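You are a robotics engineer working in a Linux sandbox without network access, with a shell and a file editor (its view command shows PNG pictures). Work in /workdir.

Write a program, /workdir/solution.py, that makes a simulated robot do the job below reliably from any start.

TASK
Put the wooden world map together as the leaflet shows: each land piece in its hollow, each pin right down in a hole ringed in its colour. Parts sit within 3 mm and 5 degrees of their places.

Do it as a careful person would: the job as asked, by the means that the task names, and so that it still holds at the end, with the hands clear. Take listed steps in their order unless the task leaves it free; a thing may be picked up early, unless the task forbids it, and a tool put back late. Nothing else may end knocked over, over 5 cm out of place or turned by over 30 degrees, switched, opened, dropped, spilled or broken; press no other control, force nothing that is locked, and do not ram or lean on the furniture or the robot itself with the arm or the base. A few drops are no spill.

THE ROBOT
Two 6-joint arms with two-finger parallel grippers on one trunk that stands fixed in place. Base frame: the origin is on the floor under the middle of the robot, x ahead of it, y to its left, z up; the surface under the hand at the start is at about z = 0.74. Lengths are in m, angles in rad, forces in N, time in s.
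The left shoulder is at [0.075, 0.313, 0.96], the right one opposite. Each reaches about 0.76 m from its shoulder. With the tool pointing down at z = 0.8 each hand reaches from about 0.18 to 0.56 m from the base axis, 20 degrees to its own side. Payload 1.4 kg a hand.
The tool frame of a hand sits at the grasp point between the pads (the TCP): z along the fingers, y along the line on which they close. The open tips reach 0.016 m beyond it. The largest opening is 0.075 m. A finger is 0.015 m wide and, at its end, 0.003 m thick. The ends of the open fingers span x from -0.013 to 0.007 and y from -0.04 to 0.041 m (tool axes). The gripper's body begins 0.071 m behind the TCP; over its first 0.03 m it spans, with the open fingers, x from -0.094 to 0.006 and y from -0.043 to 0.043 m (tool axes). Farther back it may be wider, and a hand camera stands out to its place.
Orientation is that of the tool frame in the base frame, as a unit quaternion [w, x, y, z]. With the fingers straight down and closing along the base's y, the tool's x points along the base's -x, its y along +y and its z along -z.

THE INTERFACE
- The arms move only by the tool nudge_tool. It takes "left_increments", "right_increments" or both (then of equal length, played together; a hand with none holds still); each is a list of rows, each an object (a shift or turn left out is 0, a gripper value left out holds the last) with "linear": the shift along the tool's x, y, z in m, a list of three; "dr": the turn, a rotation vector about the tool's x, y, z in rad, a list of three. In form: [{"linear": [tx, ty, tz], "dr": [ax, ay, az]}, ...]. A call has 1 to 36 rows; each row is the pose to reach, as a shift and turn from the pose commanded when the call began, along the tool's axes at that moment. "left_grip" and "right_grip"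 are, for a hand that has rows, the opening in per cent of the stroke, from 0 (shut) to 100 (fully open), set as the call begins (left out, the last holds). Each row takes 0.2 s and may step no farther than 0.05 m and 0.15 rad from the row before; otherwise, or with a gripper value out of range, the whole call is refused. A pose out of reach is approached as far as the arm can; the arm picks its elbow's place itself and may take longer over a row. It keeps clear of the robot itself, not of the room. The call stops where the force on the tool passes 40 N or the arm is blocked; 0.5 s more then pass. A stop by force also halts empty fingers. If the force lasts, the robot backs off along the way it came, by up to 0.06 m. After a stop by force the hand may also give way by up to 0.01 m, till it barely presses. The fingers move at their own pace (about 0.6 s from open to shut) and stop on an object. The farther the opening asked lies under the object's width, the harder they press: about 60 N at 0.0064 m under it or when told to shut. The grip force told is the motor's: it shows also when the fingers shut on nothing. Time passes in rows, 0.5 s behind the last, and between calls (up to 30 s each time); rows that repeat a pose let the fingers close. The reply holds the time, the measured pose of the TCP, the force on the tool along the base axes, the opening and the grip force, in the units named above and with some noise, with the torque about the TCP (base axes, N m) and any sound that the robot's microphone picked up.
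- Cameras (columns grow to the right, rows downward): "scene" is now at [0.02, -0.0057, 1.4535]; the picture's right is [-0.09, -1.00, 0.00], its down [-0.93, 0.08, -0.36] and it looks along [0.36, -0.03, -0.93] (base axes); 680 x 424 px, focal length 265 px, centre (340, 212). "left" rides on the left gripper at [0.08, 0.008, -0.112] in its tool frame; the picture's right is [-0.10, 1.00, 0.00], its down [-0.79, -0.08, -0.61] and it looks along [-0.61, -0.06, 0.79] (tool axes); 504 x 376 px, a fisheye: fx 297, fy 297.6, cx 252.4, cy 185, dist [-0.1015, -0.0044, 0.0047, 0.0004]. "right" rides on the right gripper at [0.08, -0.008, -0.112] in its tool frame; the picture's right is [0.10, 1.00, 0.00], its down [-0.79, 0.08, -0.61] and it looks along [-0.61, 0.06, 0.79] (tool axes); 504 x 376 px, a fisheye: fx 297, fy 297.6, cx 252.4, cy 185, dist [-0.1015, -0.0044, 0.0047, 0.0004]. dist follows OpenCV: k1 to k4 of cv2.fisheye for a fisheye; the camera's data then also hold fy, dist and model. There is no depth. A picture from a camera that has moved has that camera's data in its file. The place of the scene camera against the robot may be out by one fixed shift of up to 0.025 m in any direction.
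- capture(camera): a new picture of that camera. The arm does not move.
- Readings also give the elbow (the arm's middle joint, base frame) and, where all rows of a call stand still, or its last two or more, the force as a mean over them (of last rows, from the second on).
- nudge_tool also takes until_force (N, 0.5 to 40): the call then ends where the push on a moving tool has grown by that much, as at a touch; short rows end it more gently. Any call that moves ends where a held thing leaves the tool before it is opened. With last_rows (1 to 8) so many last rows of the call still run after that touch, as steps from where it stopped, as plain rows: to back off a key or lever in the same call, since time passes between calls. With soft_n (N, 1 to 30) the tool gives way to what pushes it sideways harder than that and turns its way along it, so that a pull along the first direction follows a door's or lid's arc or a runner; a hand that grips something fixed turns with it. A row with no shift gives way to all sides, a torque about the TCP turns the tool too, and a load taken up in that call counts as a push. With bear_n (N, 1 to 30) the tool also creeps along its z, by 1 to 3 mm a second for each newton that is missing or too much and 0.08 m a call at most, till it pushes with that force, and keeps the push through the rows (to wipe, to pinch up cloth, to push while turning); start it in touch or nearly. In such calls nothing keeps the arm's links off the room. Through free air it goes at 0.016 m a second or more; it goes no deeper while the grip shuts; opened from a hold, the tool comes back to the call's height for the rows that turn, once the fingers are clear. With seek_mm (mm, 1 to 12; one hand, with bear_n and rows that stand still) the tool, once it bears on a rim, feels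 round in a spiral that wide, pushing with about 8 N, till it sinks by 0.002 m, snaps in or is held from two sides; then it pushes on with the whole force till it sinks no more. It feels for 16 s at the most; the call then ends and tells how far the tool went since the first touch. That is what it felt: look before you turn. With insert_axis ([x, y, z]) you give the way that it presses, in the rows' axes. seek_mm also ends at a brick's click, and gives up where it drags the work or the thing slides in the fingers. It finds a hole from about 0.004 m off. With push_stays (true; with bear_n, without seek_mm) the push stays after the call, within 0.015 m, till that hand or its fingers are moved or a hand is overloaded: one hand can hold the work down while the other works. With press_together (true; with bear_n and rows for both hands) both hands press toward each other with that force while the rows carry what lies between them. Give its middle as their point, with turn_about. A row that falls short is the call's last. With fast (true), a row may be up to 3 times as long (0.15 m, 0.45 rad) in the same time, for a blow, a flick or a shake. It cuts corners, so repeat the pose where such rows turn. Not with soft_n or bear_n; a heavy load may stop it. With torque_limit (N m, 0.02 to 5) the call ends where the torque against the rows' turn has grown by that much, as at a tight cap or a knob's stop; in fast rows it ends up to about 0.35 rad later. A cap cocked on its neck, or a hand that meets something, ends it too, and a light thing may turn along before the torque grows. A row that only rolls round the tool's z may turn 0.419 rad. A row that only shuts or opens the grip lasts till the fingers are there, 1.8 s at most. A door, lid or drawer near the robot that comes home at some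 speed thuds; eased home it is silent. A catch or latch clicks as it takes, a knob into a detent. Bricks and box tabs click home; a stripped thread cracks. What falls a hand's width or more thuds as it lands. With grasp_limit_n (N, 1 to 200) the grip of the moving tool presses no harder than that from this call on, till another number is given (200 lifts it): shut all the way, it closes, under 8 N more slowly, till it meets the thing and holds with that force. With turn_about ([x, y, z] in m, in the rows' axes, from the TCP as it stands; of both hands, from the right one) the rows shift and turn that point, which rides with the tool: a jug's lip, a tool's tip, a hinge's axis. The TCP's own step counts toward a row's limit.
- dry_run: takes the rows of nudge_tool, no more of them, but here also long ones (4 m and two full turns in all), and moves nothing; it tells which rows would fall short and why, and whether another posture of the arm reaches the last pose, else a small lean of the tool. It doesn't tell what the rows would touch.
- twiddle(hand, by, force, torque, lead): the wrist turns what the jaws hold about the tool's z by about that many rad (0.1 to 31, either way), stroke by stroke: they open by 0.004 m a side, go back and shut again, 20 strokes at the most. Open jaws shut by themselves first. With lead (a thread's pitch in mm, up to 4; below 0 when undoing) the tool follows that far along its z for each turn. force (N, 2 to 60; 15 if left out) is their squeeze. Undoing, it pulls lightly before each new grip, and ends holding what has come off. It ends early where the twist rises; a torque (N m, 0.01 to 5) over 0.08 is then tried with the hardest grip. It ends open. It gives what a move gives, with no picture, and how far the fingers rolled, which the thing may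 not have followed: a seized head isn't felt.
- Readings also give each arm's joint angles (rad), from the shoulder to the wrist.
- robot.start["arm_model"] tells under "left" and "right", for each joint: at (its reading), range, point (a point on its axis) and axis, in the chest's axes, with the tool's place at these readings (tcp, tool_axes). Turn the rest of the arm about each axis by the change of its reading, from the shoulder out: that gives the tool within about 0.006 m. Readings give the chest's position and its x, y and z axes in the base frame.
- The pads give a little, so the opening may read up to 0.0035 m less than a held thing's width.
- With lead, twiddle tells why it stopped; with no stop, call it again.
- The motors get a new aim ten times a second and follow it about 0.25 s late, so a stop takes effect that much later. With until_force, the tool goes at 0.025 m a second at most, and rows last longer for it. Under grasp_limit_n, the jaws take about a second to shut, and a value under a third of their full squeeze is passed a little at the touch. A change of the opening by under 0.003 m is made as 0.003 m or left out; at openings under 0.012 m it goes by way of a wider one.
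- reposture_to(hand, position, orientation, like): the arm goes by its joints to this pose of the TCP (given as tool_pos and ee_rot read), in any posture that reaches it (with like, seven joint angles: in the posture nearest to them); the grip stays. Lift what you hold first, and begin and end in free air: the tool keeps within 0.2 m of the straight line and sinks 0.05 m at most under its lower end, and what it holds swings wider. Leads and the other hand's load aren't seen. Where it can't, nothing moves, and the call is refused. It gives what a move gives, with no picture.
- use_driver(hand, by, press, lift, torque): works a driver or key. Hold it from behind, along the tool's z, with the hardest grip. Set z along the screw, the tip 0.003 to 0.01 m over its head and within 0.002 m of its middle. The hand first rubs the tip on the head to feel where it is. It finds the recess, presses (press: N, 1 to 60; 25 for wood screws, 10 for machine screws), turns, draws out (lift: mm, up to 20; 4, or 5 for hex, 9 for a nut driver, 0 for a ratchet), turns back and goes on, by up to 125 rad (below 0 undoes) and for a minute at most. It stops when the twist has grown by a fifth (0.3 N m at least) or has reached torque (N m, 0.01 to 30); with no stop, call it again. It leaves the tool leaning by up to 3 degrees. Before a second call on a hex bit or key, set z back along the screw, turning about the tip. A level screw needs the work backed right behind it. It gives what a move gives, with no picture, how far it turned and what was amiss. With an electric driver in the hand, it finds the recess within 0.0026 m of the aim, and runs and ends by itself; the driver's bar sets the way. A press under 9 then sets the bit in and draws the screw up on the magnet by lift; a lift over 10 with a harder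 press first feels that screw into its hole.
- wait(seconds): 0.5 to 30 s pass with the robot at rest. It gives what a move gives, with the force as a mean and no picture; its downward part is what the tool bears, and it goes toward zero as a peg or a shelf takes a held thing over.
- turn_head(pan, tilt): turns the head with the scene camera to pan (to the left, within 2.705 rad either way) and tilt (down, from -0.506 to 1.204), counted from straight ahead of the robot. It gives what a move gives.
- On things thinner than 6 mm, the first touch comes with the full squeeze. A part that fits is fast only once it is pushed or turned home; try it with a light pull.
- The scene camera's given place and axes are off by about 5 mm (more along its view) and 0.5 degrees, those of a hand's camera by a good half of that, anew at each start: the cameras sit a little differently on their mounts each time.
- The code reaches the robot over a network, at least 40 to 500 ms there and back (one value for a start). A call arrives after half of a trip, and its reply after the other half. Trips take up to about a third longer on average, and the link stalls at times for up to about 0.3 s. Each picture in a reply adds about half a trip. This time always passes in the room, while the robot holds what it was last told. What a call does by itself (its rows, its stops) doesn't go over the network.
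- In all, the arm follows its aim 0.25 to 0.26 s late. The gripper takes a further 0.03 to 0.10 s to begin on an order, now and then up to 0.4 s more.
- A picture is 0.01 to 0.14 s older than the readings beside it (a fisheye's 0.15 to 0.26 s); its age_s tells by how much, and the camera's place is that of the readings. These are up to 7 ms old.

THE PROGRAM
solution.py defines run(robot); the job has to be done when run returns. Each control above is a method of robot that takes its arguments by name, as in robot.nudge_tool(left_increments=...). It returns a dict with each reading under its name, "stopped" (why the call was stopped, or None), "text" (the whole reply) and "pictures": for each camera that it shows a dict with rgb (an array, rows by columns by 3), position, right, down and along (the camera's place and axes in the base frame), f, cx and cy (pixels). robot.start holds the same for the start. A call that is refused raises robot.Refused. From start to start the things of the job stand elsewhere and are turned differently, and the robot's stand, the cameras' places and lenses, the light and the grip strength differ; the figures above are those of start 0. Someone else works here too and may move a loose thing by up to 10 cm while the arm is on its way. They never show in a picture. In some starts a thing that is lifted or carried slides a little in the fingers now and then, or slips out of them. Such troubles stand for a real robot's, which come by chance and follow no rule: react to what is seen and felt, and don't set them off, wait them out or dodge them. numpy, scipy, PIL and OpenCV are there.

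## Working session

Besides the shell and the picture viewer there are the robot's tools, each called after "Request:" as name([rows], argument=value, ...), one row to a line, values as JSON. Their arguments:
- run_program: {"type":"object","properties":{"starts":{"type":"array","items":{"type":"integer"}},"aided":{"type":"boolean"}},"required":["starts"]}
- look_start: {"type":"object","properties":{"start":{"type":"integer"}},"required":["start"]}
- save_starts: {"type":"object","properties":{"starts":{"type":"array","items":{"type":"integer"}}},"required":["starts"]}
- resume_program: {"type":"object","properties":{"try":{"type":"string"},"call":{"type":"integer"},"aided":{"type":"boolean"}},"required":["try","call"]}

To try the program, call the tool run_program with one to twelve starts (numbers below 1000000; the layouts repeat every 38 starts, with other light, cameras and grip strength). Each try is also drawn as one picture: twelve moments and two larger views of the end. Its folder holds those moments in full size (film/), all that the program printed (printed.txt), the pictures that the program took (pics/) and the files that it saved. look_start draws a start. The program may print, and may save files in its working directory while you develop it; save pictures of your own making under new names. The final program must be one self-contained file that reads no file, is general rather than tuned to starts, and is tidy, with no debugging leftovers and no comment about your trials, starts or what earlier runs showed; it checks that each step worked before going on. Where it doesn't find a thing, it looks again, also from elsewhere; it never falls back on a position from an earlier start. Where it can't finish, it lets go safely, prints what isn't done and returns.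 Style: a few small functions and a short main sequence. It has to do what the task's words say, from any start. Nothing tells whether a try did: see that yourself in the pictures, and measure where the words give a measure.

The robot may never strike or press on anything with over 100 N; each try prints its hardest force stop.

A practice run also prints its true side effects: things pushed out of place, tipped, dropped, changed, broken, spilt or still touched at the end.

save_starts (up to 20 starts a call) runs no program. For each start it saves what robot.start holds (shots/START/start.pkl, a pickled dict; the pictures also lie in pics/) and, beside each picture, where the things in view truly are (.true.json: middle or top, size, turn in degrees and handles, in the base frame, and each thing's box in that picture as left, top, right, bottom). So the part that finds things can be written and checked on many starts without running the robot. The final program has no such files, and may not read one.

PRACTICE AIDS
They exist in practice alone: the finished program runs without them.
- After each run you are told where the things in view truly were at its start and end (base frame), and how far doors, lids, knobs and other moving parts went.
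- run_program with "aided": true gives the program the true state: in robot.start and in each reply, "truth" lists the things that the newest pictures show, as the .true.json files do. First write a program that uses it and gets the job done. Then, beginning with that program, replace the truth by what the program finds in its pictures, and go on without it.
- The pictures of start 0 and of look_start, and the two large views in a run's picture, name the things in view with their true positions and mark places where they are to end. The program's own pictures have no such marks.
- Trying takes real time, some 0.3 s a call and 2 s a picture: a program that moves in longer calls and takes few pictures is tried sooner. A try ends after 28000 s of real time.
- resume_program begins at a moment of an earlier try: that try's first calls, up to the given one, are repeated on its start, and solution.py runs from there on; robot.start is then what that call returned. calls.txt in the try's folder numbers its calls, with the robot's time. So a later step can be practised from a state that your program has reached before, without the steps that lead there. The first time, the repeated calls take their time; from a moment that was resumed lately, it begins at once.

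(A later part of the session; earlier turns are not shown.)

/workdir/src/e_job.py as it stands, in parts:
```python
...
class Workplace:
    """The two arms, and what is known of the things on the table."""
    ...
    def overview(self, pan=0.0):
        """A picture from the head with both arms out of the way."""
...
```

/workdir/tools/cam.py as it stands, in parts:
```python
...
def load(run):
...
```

```bash
cd /workdir && cat src/d_plan.py src/e_job.py
```

```text
# ---------------------------------------------------------------- planning

MAP_CELL, MAP_CORNER, MAP_SHAPE = 0.002, np.array([-0.4, -1.1]), (750, 1100)
HOVER = 0.055
LEANS = (0.0, 0.15, 0.3, 0.45, 0.6, 0.75, 0.87, -0.2)


def hand_cloud(opening):
    """Points on the hand in the tool frame, each with the gap that it should keep."""
    plate = along(np.array([[0.007, -0.071], [0.007, TIP], [-PAD_HALF, TIP - 0.001], [-0.088, -0.071]]), 0.007, 0, False)[0]
    plate = np.vstack([plate, [[0.007, TIP], [-PAD_HALF, TIP - 0.001]]])
    thickness = np.interp(-plate[:, 1], [-TIP, 0.011, 0.06], [0.003, 0.0075, 0.028])
    parts = [np.column_stack([plate[:, 0], side * (opening / 2 + out * thickness), plate[:, 1]])
             for side in (1, -1) for out in (0, 1)]
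    parts.append(np.mgrid[-0.09:0.011:0.025, -0.06:0.061:0.03, -0.1:-0.07:0.028].reshape(3, -1).T)
    parts.append(np.mgrid[0.068:0.1:0.015, -0.022:0.023:0.022, -0.13:-0.097:0.016].reshape(3, -1).T)
    parts += [at_height(0.04 * circle(8)[0] - [0.044, 0], z) for z in (-0.13, -0.18, -0.24)]
    points = np.vstack(parts)
    return points, 0.035 * np.maximum(norm(points[:, ::2] - [0, TIP]) - 0.01, 0)


def height_map(things):
    heights = np.full(MAP_SHAPE, TABLE, np.float32)
    for thing in things:
        points = apply(thing.pose, thing.cloud)
        np.maximum.at(heights, map_cells(points), points[:, 2])
    base_plate = map_cells(np.array([[-0.1, -0.425], [0.165, 0.425]]))
    heights[slice(*base_plate[0]), slice(*base_plate[1])] = 0.9
    return cv2.dilate(heights, np.ones((3, 3)))


def map_cells(points):
    cells = np.clip(((points[..., :2] - MAP_CORNER) / MAP_CELL + 0.5).astype(int), 0, np.array(MAP_SHAPE) - 1)
    return cells[..., 0], cells[..., 1]


def clearance(heights, tools, cloud):
    points = apply(tools, cloud[0])
    return (points[..., 2] - cloud[1] - heights[map_cells(points)]).min(-1)


def posture_cost(arm, tools):
    """Small for easy postures, infinite for those that the arm can't take."""
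    joints = arm.joints_for(tools)
    room = np.minimum(joints - JOINT_LOW, JOINT_HIGH - joints)
    cost = 0.1 * abs(joints[..., 5]) + 0.2 * abs(joints[..., 4]) + 2 * np.maximum(0.25 - room, 0).sum(-1)
    return np.where(room.min(-1) > 0.03, cost, np.inf)


def hold_from_above(point, direction, lean, bite):
    """The tool's pose with its pads centred on a point of a part's top and reaching down past it by the bite."""
    attitude = pointing_down(direction, lean)
    pad = filled(np.array([[PAD_HALF, TIP], [-PAD_HALF, TIP], [-0.025, -0.004], [PAD_HALF, -0.004]]), 0.001)
    pad = apply(attitude, np.insert(pad, 1, 0, axis=1))
    top = pad[:, 2].min() + bite
    return shift(*(point - [*pad[pad[:, 2] < top, :2].mean(0), top])) @ attitude


def pinches(outline):
    """For each direction, where the outline has two facing sides to take it by: place, direction, width and cost."""
    border, middle = along(outline, 0.0005, 0)[0], filled(outline).mean(0)
    for direction in np.radians(np.arange(0, 360, 6)):
        axes = turn('z', direction)[:2, :2]
        x, y = ((border - middle) @ axes).T
        found = []
        for offset in np.arange(-0.016, 0.0161, 0.002):
            strips = [y[abs(x - offset - s) < 0.003] for s in (-0.0055, 0, 0.0055)]
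            if all(len(strip) for strip in strips):
                high, low = np.array([[strip.max(), strip.min()] for strip in strips]).T
                slopes = np.array([high[2] - high[0], low[2] - low[0]]) / 0.011
                cost = abs(slopes).max() + 0.5 * abs(slopes[0] - slopes[1]) + 15 * abs(offset)
                cost += 50 * (np.ptp(high) + np.ptp(low))
                found.append((cost, high.max() - low.min(), offset, (high.max() + low.min()) / 2))
        cost, width, *place = min([entry for entry in found if entry[1] < 0.062], default=(np.inf, 0))
        if cost < 1.4:
            yield middle + axes @ place, direction, width, cost


def ways_to_hold(part):
    """The tool's poses in the part's frame, the widths between the pads, and what speaks against each."""
    if isinstance(part, Pin):
        top = np.array([0, 0, HEAD_LENGTH])
        holds = [(hold_from_above(top, 0, lean, 0.011), 2 * abs(lean)) for lean in LEANS if lean < 0.7]
        for lean in np.radians([-90, -75, -60, -50, -45, -40, 40, 45, 50, 75, 90]):
            bite = (0.0046 - PAD_HALF * np.cos(lean)) / abs(np.sin(lean))
            holds.append((shift(z=0.0085) @ pointing_down(0, lean) @ shift(z=bite - TIP), 1 + 1.2 * np.cos(lean)))
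        holds = [(pose, 2 * HEAD_RADIUS, cost) for pose, cost in holds]
    elif part.knob is not None:
        top = np.array([*part.knob, part.thick + KNOB_HEIGHT])
        upright = [(hold_from_above(top, 0, lean, 0.013), lean) for lean in LEANS]
        holds = [(shift(*part.knob) @ turn('z', direction) @ shift(*-part.knob) @ pose, 2 * KNOB_RADIUS, 2 * abs(lean))
                 for direction in np.radians(np.arange(0, 360, 10)) for pose, lean in upright]
    else:
        upright = [(hold_from_above(np.array([0, 0, part.thick]), 0, lean, 0.0075), lean) for lean in LEANS]
        holds = [(shift(*place) @ turn('z', direction) @ pose, width, cost + 2 * abs(lean))
                 for place, direction, width, cost in pinches(part.outline) for pose, lean in upright]
    return [np.array(column) for column in zip(*holds)]


def alike_poses(part, pose):
    """The poses that are as good as the given one: a pin may be turned about its axis."""
    if not isinstance(part, Pin):
        return pose[None]
    if pose[2, 2] > 0.7:
        return pose @ turn('z', np.radians(np.arange(0, 360, 10)))
    return pose @ turn('z', np.arctan2(pose[2, 1], pose[2, 0]) + np.array([0, np.pi]))


def open_width(width):
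    return np.minimum(width + 0.013, STROKE)


def grasp_costs(arm, heights, part, pose, holds):
    """For each hold, the cheapest tool pose at a place that is in reach and clear, and its cost."""
    tools = alike_poses(part, pose) @ holds[0][:, None]
    costs = np.maximum(posture_cost(arm, tools), posture_cost(arm, shift(z=HOVER) @ tools))
    openings = np.ceil(open_width(holds[1]) / 0.002) * 0.002
    for opening in np.unique(openings):
        chosen = np.isfinite(costs) & (openings == opening)[:, None]
        gaps = clearance(heights, tools[chosen], hand_cloud(opening))
        costs[chosen] += np.where(gaps > 0, 0, np.inf)
    best = np.arange(len(costs)), costs.argmin(1)
    return tools[best], costs[best]


def first_leg(arms, heights, part, goal, stops):
    """Plans the part's way to its goal, if need be by way of stops where it is put down and taken anew.

    Gives the arm, the tool's pose for the grasp, the width held and the index of the stop (None for the goal).
    """
    holds = part.holds
    own = np.tile(holds[2], len(arms))

    def costs_at(pose):
        return [np.concatenate(x) for x in zip(*(grasp_costs(arm, heights, part, pose, holds) for arm in arms))]

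    tools, start = costs_at(part.pose)
    costs, onward = costs_at(goal)[1][None], np.zeros(1)
    if (start + own + costs).min() > 1.8 and np.isfinite(start).any():
        costs = np.array([costs[0], *(costs_at(stop)[1] for stop in stops())])
        onward = np.append(0, np.full(len(costs) - 1, np.inf))
        for _ in range(3):
            onward[1:] = (costs[1:] + own + 1.2 + (costs + onward[:, None]).min(0)).min(1)
    total = start + own + costs + onward[:, None]
    if not np.isfinite(total).any():
        return None
    stop, k = np.unravel_index(total.argmin(), total.shape)
    note('plan', part.name, arms[k // len(holds[0])].name, 'stop', stop, 'cost %.2f' % total.min(), 'lean %.2f' % np.arccos(-tools[k][2, 2]))
    return arms[k // len(holds[0])], tools[k], holds[1][k % len(holds[0])], stop - 1 if stop else None


def free_path(arm, heights, goal, cloud, margin):
    """Joint poses that lead to the goal, raised and drawn in only as far as obstacles ask for it."""
    ends = np.array([arm.tool_at(arm.aim), goal])
    inward = arm.base[:2, 3] - ends[:, :2, 3]
    inward /= norm(inward)[:, None]
    wanted = min(margin, *clearance(heights, ends, cloud)) - 0.002
    best = -np.inf, None
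    for rise, draw in sorted(itertools.product((0, 0.015, 0.03, 0.06, 0.1, 0.16), (0, 0.05, 0.1, 0.16, -0.06)),
                             key=lambda way: way[0] + 1.5 * abs(way[1])):
        lift = np.maximum(ends[:, 2, 3].min() + rise - ends[:, 2, 3], 0)
        corners = np.clip(arm.joints_for(shift(*(draw * inward).T, lift) @ ends), JOINT_LOW, JOINT_HIGH)
        corners = [arm.aim, *corners, arm.joints_for(goal)]
        path = np.vstack([arm.between(a, b, 0.008) for a, b in zip(corners, corners[1:])])
        gap = clearance(heights, arm.tool_at(path), cloud).min()
        if gap > best[0]:
            best = gap, corners[1:]
        if gap > wanted:
            break
    return best[1] if best[0] > min(wanted, 0) else None


def viewpoints(arm, heights, targets, distances, swings, leans, margin):
    """Tool poses from which the hand's camera sees a target just ahead of the fingers, the easiest first."""
    poses = []
    for target, distance, swing, lean in itertools.product(targets, distances, swings, leans):
        attitude = pointing_down(np.arctan2(*(target[1::-1] - arm.base[1::-1, 3])) + swing, lean)
        poses.append(shift(*target) @ attitude @ shift(*(distance * np.array([0.37, 0, -0.93]) - arm.mount[:3, 3])))
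    poses = np.array(poses)
    costs = posture_cost(arm, poses) + np.arccos(np.clip(-poses[:, 2, 2], -1, 1))
    costs[clearance(heights, poses, hand_cloud(STROKE)) < margin] = np.inf
    return poses[np.argsort(costs)[:np.isfinite(costs).sum()]]


# ---------------------------------------------------------------- the workplace

class Setback(Exception):
    """A step didn't work; the part has to be looked for and taken up anew."""


class Workplace:
    """The two arms, and what is known of the things on the table."""

    def __init__(self, robot):
        self.robot = robot
        self.arms = [Arm(robot, 'left', 1), Arm(robot, 'right', -1)]
        self.pieces = [Slab(name, **drawing) for name, drawing in PIECES.items()]
        self.board, self.holder, self.leaflet = Board(self.pieces), Slab('pin holder', **HOLDER), Leaflet()
        self.pins, self.busy = [], list(self.arms)
        for piece in self.pieces:
            piece.holds = ways_to_hold(piece)

    def things(self, but=None):
        things = [self.board, self.leaflet, self.holder, *self.pieces, *self.pins]
        return [thing for thing in things if thing.pose is not None and thing is not but]

    def travel(self, arm, goal, opening=None, load=None, margin=0.012):
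        """Takes an arm to a pose clear of everything, with the other arm out of the way."""
        self.park(but=arm)
        self.busy = [arm]
        points, gaps = hand_cloud(max(arm.opening, opening or 0))
        if load is not None:
            extra = apply(inv(arm.tool) @ load.pose, load.cloud[::5])
            points, gaps = np.vstack([points, extra]), np.append(gaps, np.zeros(len(extra)))
        corners = free_path(arm, height_map(self.things(but=load)), goal, (points, gaps), margin)
        if corners is None:
            raise Setback('no free way for the %s arm' % arm.name)
        if arm.go(*corners, step=0.035 if load is None else 0.025, opening=opening):
            raise Setback('the %s arm was stopped on its way' % arm.name)

    def park(self, but=None):
        for arm in [arm for arm in self.busy if arm is not but]:
            self.busy.remove(arm)
            others, self.busy = self.busy, []
            self.travel(arm, arm.tool_at(np.array([1.7 * arm.side, -0.15, 1.9, 1.3, 0, 0])), margin=0.04)
            self.busy = others

    # ------------------------------------------------------------ finding things

    def overview(self, pan=0.0):
        """A picture from the head with both arms out of the way."""
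        self.park()
        self.robot.turn_head(pan=pan, tilt=1.1)
        view = View(self.robot.capture(camera='scene')['pictures']['scene'])
        view.grey = view.table_grey()
        if self.board.pose is not None:
            seen = self.find_board(view, self.board.pose, 0.05, 0.02)
            if seen is not None:
                view.pose = self.board.pose @ inv(seen) @ view.pose
        return view

    def find_board(self, view, near, reach, tilt, directions=None):
        places, colours, seen = view.flatten(near[:2, 3], reach + np.array([0.16, 0.26]), TABLE + BOARD_TOP, 0.003)
        warmth = (colours[..., 0] - colours[..., 2]) / (colours.sum(-1) + 20)
        likeness = seen * np.clip((-0.07 - warmth) / 0.05, -1, 1)
        layers = [(widened(self.board.outline, 0.02), -1), (self.board.outline, 0.5)]
        layers += [(hollow, -1) for hollow in self.board.hollows.values()]
        if directions is None:
            directions = heading(near) + np.radians(np.arange(-9, 10, 3))
        best = 0.6, None
        for _, pose in best_matches(places, likeness, layers, directions, 2):
            pose, share = view.fit(self.board.edges, pose @ shift(z=-BOARD_TOP), [0.03] * 3 + [tilt, tilt, 0.1],
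                                   (16, 12, 8, 6, 4, 3, 2, 2) if view.fisheye is not None else (5, 4, 3, 2, 2))
            best = max(best, (share, pose), key=lambda entry: entry[0])
        note('board share %.2f' % best[0])
        return best[1]

    def calibrate(self):
        """Looks at the board from many postures, to learn its place and how far each arm is off its readings."""
        sightings = []
        for arm in self.arms:
            targets = apply(self.board.pose, np.array([[east, 0, BOARD_TOP] for east in (-0.13, 0, 0.13)]))
            poses = viewpoints(arm, height_map(self.things()), targets, (0.3, 0.23), (0, -0.7, 0.7, -1.4, 1.4),
                               (0.1, -0.15, 0.5), 0.045)
            joints, pictures, visited = arm.joints_for(poses), [], [0]
            while len(visited) < 8:
                visited.append(norm((joints[:, None] - joints[visited]) * [1.5, 1.5, 1.5, 1.5, 1.5, 0.6]).min(1).argmax())
            for k in visited[:1] + sorted(visited[1:], key=lambda k: joints[k, 5]):
                self.travel(arm, poses[k], STROKE, margin=0.04)
                view = arm.look()
                pictures.append(view.rgb)
                seen = self.find_board(view, self.board.pose, 0.07, 0.08)
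                if seen is not None:
                    sightings.append((arm, arm.joints, inv(view.pose) @ seen))
                    self.explain(sightings)
            arm.find_mount(np.mean(pictures, 0))
        return self.explain(sightings)

    def explain(self, sightings):
        """Fits the board's place and the arms' slack to the sightings; gives how much is left unexplained."""
        spread = np.tile([0.05] * 6 + [0.015] * 4, 2)
        start = np.concatenate([self.board.pose[:2, 3], [heading(self.board.pose)], *(arm.slack for arm in self.arms)])
        groups = [(arm, *map(np.array, zip(*(sighting[1:] for sighting in sightings if sighting[0] is arm))))
                  for arm in self.arms if any(sighting[0] is arm for sighting in sightings)]

        def misses(values):
            self.board.pose = shift(*values[:2], TABLE) @ turn('z', values[2])
            self.arms[0].slack, self.arms[1].slack = np.split(values[3:], 2)
            ahead = shift(0, -0.05, 0.2)
            off = [to_twist(inv(ahead) @ seen @ inv(self.board.pose) @ arm.tool_at(joints) @ arm.mount @ ahead)
                   for arm, joints, seen in groups]
            return np.append(np.vstack(off) / ([0.001] * 3 + [0.005] * 3), values[3:] / spread)

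        left = misses(least_squares(misses, start, loss='soft_l1', x_scale=0.01).x)
        return np.sqrt(np.mean(left[:-len(spread)] ** 2))
```

```bash
cd /workdir && cat tools/exp1.py tools/shim.py tools/build.py tools/lib.py tools/view.py
```

```text
NAMES={'Greenland':'greenland piece','South America':'south america piece','North America':'north america piece','Australia':'australia piece','Europe':'europe piece','Africa':'africa piece','Asia':'asia piece'}
def tr(name):
    for t in REC.truth:
        if t['name']==NAMES.get(name,name): return t
def tpose(t): return shift(t['centre'][0],t['centre'][1],t['foot_top_z'][0])@turn('z',np.radians(t['yaw']))
def tw(a,b): return to_twist(inv(a)@b)*1000
def setup(robot):
    w=Workplace(robot)
    v=w.overview()
    w.board.pose=w.find_board(v,shift(0.4,0,0),0.3,0.01,np.radians(np.arange(0,360,4)))
    w.board.pose=shift(*w.board.pose[:2,3],TABLE)@turn('z',heading(w.board.pose))
    note('board vs truth',tw(tpose(tr('map board')),w.board.pose))
    for p in w.pieces: p.pose=tpose(tr(p.name))
    note([t['name'] for t in REC.truth])
    w.truth0=REC.truth; B=tpose(tr('map board'))
    r=w.calibrate()
    note('calib',r,[np.degrees(a.slack) for a in w.arms],tw(B,w.board.pose))
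    return w
LOOSE=[.004,.004,.002,.006,.006,.05]
def pick(w,part,goal):
    arm,tool,width,stop=first_leg(w.arms,height_map(w.things(but=part)),part,goal,lambda:[])
    hold=inv(part.pose)@tool
    w.travel(arm,shift(z=HOVER)@tool,open_width(width))
    for up,spans in ((0.02,(10,8,6,4,3,2,2)),(0,(4,3,2,2))):
        v=arm.look(); p,s=v.fit(part.edges,part.pose,LOOSE,spans); note('see',part.name,s,tw(part.pose,p),'z',p[2,3]); part.pose=p
        arm.reach(shift(z=up)@p@hold,0.0015)
    note('at',tw(p@hold,arm.tool))
    arm.grip(0); note('width',width,arm.opening)
    v=arm.look(); p,s=v.fit(part.edges,part.pose,[.003,.003,.002,.02,.02,.1],(8,6,4,3,2,2)); note('closed',s,tw(part.pose,p)); inhand=inv(arm.tool)@p
    arm.reach(shift(z=0.035)@arm.tool)
    v=arm.look(); p,s=v.fit(part.edges,arm.tool@inhand,[.003,.003,.003,.03,.03,.05]); note('lifted',s,tw(arm.tool@inhand,p),arm.opening); part.pose=p
    return arm,inv(arm.tool)@p
def measure(w,arm,part,inhand):
    v=arm.look()
    p,s=v.fit(part.edges,arm.tool@inhand,[.002,.002,.002,.02,.02,.02],(4,3,2,2),foot=False); part.pose=p
    b,sb=v.fit(w.board.edges,w.board.pose,[.003]*3+[.01]*3,hide=[part]); 
    note('inhand %.2f'%s,tw(arm.tool@inhand,p),'board %.2f'%sb,tw(w.board.pose,b),'=> OFF',tw(b@part.hollow,p),'F',REC.last[arm.name+'_ft_force'])
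    return inv(arm.tool)@p,b
def run(robot):
    w=setup(robot); B0=w.board.pose
    for k,part in enumerate(w.pieces):
        w.board.pose=B0
        goal=w.board.pose@part.hollow
        arm,inhand=pick(w,part,goal)
        w.travel(arm,shift(z=0.024)@goal@inv(inhand),load=part)
        inhand,w.board.pose=measure(w,arm,part,inhand)
        for i in range(2):
            arm.reach(w.board.pose@shift(z=0.007)@part.hollow@inv(inhand),0.0006)
            inhand,w.board.pose=measure(w,arm,part,inhand)
        goal=w.board.pose@part.hollow
        n=24
        P=[goal@shift(0.002*np.cos(i*1.05),0.002*np.sin(i*1.05),0.007-0.012*min(i/18,1))@turn('z',0.008*np.sin(i*0.7))@inv(inhand) for i in range(n)]+[goal@shift(z=-0.005)@inv(inhand)]*2
        arm.play(arm.joints_for(np.array(P)))
        note('read',tw(goal,arm.tool@inhand))
        inhand,w.board.pose=measure(w,arm,part,inhand)
        arm.play([arm.joints]*2); t=arm.tool
        arm.grip(arm.opening+0.012); arm.reach(shift(z=0.05)@t)
        v=arm.look(); p,s=v.fit(part.edges,goal,[.003]*3+[.05]*3,foot=False); part.pose=p
        b,sb=v.fit(w.board.edges,w.board.pose,[.003]*3+[.01]*3,hide=[part])
        note('RESULT',part.name,'%.2f %.2f'%(s,sb),tw(b@part.hollow,p),tr(part.name))
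        part.seat=inv(b)@p
    w.overview()


# ================================================================ development shim
import pickle as _pickle, traceback as _traceback
np.set_printoptions(precision=2, suppress=True, linewidth=220)
_run = run
class _Recorder:
    def __init__(s, robot):
        s.r = robot; s.start = robot.start; s.Refused = robot.Refused; s.log = []; s.truth = {}; s.last = robot.start; s.npic = 3
    def __getattr__(s, name):
        def call(**k):
            try: out = getattr(s.r, name)(**k)
            except s.Refused as e:
                s.log.append((name, dict(k), str(e))); print('REFUSED', name, e); raise
            rec = dict(out); rec['pictures'] = {c: {a: b for a, b in p.items() if a != 'rgb'} for c, p in out.get('pictures', {}).items()}
            s.log.append((name, _pickle.loads(_pickle.dumps(k)), rec)); s.npic += len(rec['pictures'])
            if 'left_tool_pos' in out: s.last = out
            if out.get('truth'): s.truth = out['truth']
            if out.get('stopped'): print('   [%d] STOPPED' % len(s.log), out['stopped'])
            return out
        return call
REC = None
def note(*a):
    print('   [%d p%d t%.0f]' % (len(REC.log), REC.npic - 1, REC.last['time_s']), *a)
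def run(robot):
    global REC
    REC = _Recorder(robot)
    try: _run(REC)
    except Exception: print(_traceback.format_exc())
    if not getattr(robot, 'replay', False): _pickle.dump((robot.start, REC.log), open('log.pkl', 'wb'))
import sys,glob,re
# build.py [exp file] [--final]
parts=[open(f).read() for f in sorted(glob.glob('/workdir/src/[a-z]_*.py'))]
s=''.join(parts)
if '--final' in sys.argv:
    s=''.join(l for l in s.splitlines(True) if not l.strip().startswith('note('))
else:
    for a in sys.argv[1:]: s+='\n'+open(a).read()
    s+=open('/workdir/tools/shim.py').read()
open('/workdir/solution.py','w').write(s.rstrip('\n')+'\n'); print(len(s.splitlines()),'lines')
import glob,pickle,sys,json
for _f in sorted(glob.glob('/workdir/src/[a-z]_*.py')): exec(compile(open(_f).read(),_f,'exec'))
np.set_printoptions(precision=2, suppress=True, linewidth=220)
def note(*a): print('   ',*a)
import sys,cv2,glob
sys.path.insert(0,'/workdir/tools')
from mont import mont
# view.py run cols scale idx...
run=glob.glob(f'/workdir/runs/{sys.argv[1]}*')[0]; cols=int(sys.argv[2]); sc=float(sys.argv[3])
fs=sorted(glob.glob(run+'/pics/*.png'))
sel=[]
for a in sys.argv[4:]:
    if ':' in a: sel+=fs[slice(*[int(x) if x else None for x in a.split(':')])]
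    else: sel.append(fs[int(a)])
ims=[cv2.imread(f) for f in sel]
ims=[i if 'scene' in f else i[::-1,::-1] for i,f in zip(ims,sel)]
ims=[(255*(i/255.)**0.8).astype('uint8') for i in ims]
cv2.imwrite('/workdir/v/m.png',mont(ims,cols,sc,[str(fs.index(f))+' '+f.split('/')[-1] for f in sel]))
print(len(fs))
```

```bash
cd /workdir && python -c "
import json
for s in (0,17):
    import glob
    f=sorted(glob.glob(f'shots/{s}/pics/*scene*.true.json'))[0]
    d=json.load(open(f))
    print(type(d))
    for t in (d if isinstance(d,list) else d.get('things',d)): print(t)
    print()
"; ls runs; ls shots/0 shots/0/pics; cat tools/mont.py
```

```text
<class 'dict'>
{'name': 'map board', 'centre': [0.381, -0.069, 0.749], 'size': [0.45, 0.24, 0.019], 'yaw': -86.0, 'tilt': 0, 'foot_top_z': [0.74, 0.759], 'box': [267, 146, 431, 240]}
{'name': 'north america piece', 'centre': [0.271, 0.289, 0.756], 'size': [0.131, 0.09, 0.032], 'yaw': -88.0, 'tilt': 0, 'foot_top_z': [0.74, 0.772], 'box': [198, 218, 246, 250]}
{'name': 'south america piece', 'centre': [0.314, 0.43, 0.747], 'size': [0.055, 0.096, 0.014], 'yaw': 88.0, 'tilt': 0, 'foot_top_z': [0.74, 0.754], 'box': [160, 208, 183, 241]}
{'name': 'greenland piece', 'centre': [0.434, 0.226, 0.747], 'size': [0.06, 0.033, 0.014], 'yaw': 136.0, 'tilt': 0, 'foot_top_z': [0.74, 0.754], 'box': [239, 176, 258, 192]}
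{'name': 'africa piece', 'centre': [0.442, -0.41, 0.756], 'size': [0.081, 0.105, 0.032], 'yaw': -102.0, 'tilt': 0, 'foot_top_z': [0.74, 0.772], 'box': [439, 149, 466, 181]}
{'name': 'europe piece', 'centre': [0.541, -0.574, 0.747], 'size': [0.082, 0.05, 0.014], 'yaw': 114.0, 'tilt': 0, 'foot_top_z': [0.74, 0.754]}
{'name': 'asia piece', 'centre': [0.283, -0.436, 0.756], 'size': [0.172, 0.105, 0.032], 'yaw': -84.0, 'tilt': 0, 'foot_top_z': [0.74, 0.772], 'box': [446, 193, 498, 230]}
{'name': 'australia piece', 'centre': [0.673, -0.391, 0.747], 'size': [0.05, 0.042, 0.014], 'yaw': 46.0, 'tilt': 0, 'foot_top_z': [0.74, 0.754]}
{'name': 'blue map pin', 'centre': [0.515, 0.307, 0.761], 'size': [0.012, 0.012, 0.03], 'yaw': -56.0, 'tilt': 0, 'foot_top_z': [0.746, 0.776]}
{'name': 'green map pin', 'centre': [0.535, 0.277, 0.761], 'size': [0.012, 0.012, 0.03], 'yaw': -56.0, 'tilt': 0, 'foot_top_z': [0.746, 0.776]}
{'name': 'blue map pin', 'centre': [0.545, 0.327, 0.761], 'size': [0.012, 0.012, 0.03], 'yaw': -56.0, 'tilt': 0, 'foot_top_z': [0.746, 0.776]}
{'name': 'green map pin', 'centre': [0.565, 0.298, 0.761], 'size': [0.012, 0.012, 0.03], 'yaw': -56.0, 'tilt': 0, 'foot_top_z': [0.746, 0.776]}
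{'name': 'map leaflet', 'centre': [0.642, -0.064, 0.873], 'size': [0.42, 0.193, 0.265], 'yaw': -85.0, 'tilt': 0, 'foot_top_z': [0.74, 1.005], 'box': [250, 25, 414, 154]}

<class 'dict'>
{'name': 'map board', 'centre': [0.325, -0.067, 0.749], 'size': [0.45, 0.24, 0.019], 'yaw': -89.0, 'tilt': 0, 'foot_top_z': [0.74, 0.759], 'box': [247, 168, 458, 291]}
{'name': 'north america piece', 'centre': [0.23, 0.274, 0.756], 'size': [0.131, 0.09, 0.032], 'yaw': -91.0, 'tilt': 0, 'foot_top_z': [0.74, 0.772], 'box': [163, 261, 226, 302]}
{'name': 'south america piece', 'centre': [0.405, 0.411, 0.747], 'size': [0.055, 0.096, 0.014], 'yaw': -38.0, 'tilt': 0, 'foot_top_z': [0.74, 0.754], 'box': [117, 202, 152, 233]}
{'name': 'greenland piece', 'centre': [0.336, 0.238, 0.747], 'size': [0.06, 0.033, 0.014], 'yaw': -49.0, 'tilt': 0, 'foot_top_z': [0.74, 0.754], 'box': [199, 222, 224, 243]}
{'name': 'africa piece', 'centre': [0.351, -0.38, 0.756], 'size': [0.081, 0.105, 0.032], 'yaw': -85.0, 'tilt': 0, 'foot_top_z': [0.74, 0.772], 'box': [455, 183, 492, 222]}
{'name': 'europe piece', 'centre': [0.294, -0.529, 0.747], 'size': [0.082, 0.05, 0.014], 'yaw': -134.0, 'tilt': 0, 'foot_top_z': [0.74, 0.754], 'box': [525, 211, 536, 218]}
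{'name': 'asia piece', 'centre': [0.187, -0.447, 0.756], 'size': [0.172, 0.105, 0.032], 'yaw': -97.0, 'tilt': 0, 'foot_top_z': [0.74, 0.772], 'box': [488, 242, 529, 269]}
{'name': 'australia piece', 'centre': [0.51, -0.387, 0.747], 'size': [0.05, 0.042, 0.014], 'yaw': -80.0, 'tilt': 0, 'foot_top_z': [0.74, 0.754], 'box': [451, 139, 472, 156]}
{'name': 'blue map pin', 'centre': [0.409, 0.301, 0.746], 'size': [0.012, 0.012, 0.03], 'yaw': -38.0, 'tilt': 90, 'foot_top_z': [0.74, 0.752], 'box': [183, 207, 194, 215]}
{'name': 'green map pin', 'centre': [0.487, 0.277, 0.761], 'size': [0.012, 0.012, 0.03], 'yaw': -96.0, 'tilt': 0, 'foot_top_z': [0.746, 0.776], 'box': [193, 172, 201, 180]}
{'name': 'red map pin', 'centre': [0.484, 0.241, 0.761], 'size': [0.012, 0.012, 0.03], 'yaw': -96.0, 'tilt': 0, 'foot_top_z': [0.746, 0.776], 'box': [208, 172, 216, 180]}
{'name': 'yellow map pin', 'centre': [0.437, 0.202, 0.746], 'size': [0.012, 0.012, 0.03], 'yaw': 96.0, 'tilt': 90, 'foot_top_z': [0.738, 0.754], 'box': [228, 190, 234, 202]}
{'name': 'blue map pin', 'centre': [0.527, 0.309, 0.761], 'size': [0.012, 0.012, 0.03], 'yaw': -96.0, 'tilt': 0, 'foot_top_z': [0.746, 0.776], 'box': [181, 160, 189, 168]}
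{'name': 'green map pin', 'centre': [0.523, 0.273, 0.761], 'size': [0.012, 0.012, 0.03], 'yaw': -96.0, 'tilt': 0, 'foot_top_z': [0.746, 0.776], 'box': [196, 160, 203, 167]}
{'name': 'red map pin', 'centre': [0.519, 0.238, 0.761], 'size': [0.012, 0.012, 0.03], 'yaw': -96.0, 'tilt': 0, 'foot_top_z': [0.746, 0.776], 'box': [211, 159, 218, 167]}
{'name': 'yellow map pin', 'centre': [0.516, 0.202, 0.761], 'size': [0.012, 0.012, 0.03], 'yaw': -96.0, 'tilt': 0, 'foot_top_z': [0.746, 0.776], 'box': [226, 159, 232, 167]}

002_start1
004_start23
005_start17
006_start15
007_start17
008_start37
009_start0
shots/0:
pics
start.pkl

shots/0/pics:
000_left.json
000_left.png
000_left.true.json
000_right.json
000_right.png
000_right.true.json
000_scene.json
000_scene.png
000_scene.true.json
import sys, cv2, numpy as np
def mont(ims, cols, scale=1.0, labels=None):
    ims=[cv2.resize(i,None,fx=scale,fy=scale,interpolation=cv2.INTER_CUBIC if scale>1 else cv2.INTER_AREA) if scale!=1 else i.copy() for i in ims]
    h=max(i.shape[0] for i in ims); w=max(i.shape[1] for i in ims)
    rows=(len(ims)+cols-1)//cols
    out=np.zeros((rows*h,cols*w,3),np.uint8)
    for k,i in enumerate(ims):
        if i.ndim==2: i=cv2.cvtColor(i,cv2.COLOR_GRAY2BGR)
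        if labels: cv2.putText(i,str(labels[k]),(3,14),cv2.FONT_HERSHEY_SIMPLEX,0.45,(0,255,255),1)
        out[k//cols*h:k//cols*h+i.shape[0],k%cols*w:k%cols*w+i.shape[1]]=i
    return out
if __name__=='__main__':
    out,cols,scale=sys.argv[1],int(sys.argv[2]),float(sys.argv[3])
    fs=sys.argv[4:]
    cv2.imwrite(out,mont([cv2.imread(f) for f in fs],cols,scale,[f[-30:] for f in fs]))
```

View /workdir/start0/pics/000_scene.png

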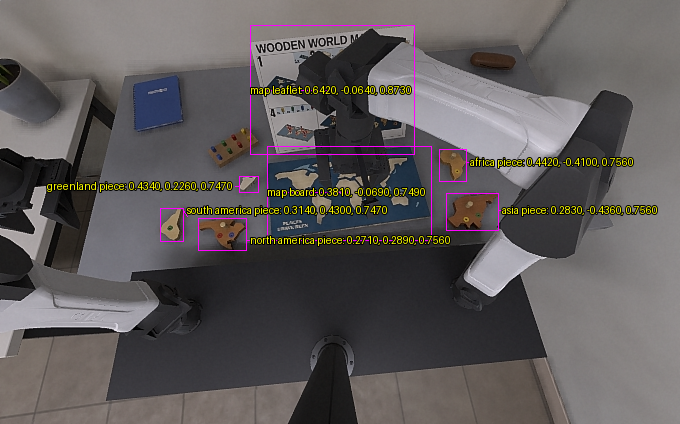

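```bash
cd /workdir && cat > tools/exp2.py <<'EOF'
def run(robot):
    w=Workplace(robot)
    for pan in (0,0.5,-0.5):
        w.overview(pan)
EOF
python tools/build.py tools/exp2.py
```

```text
865 lines
```

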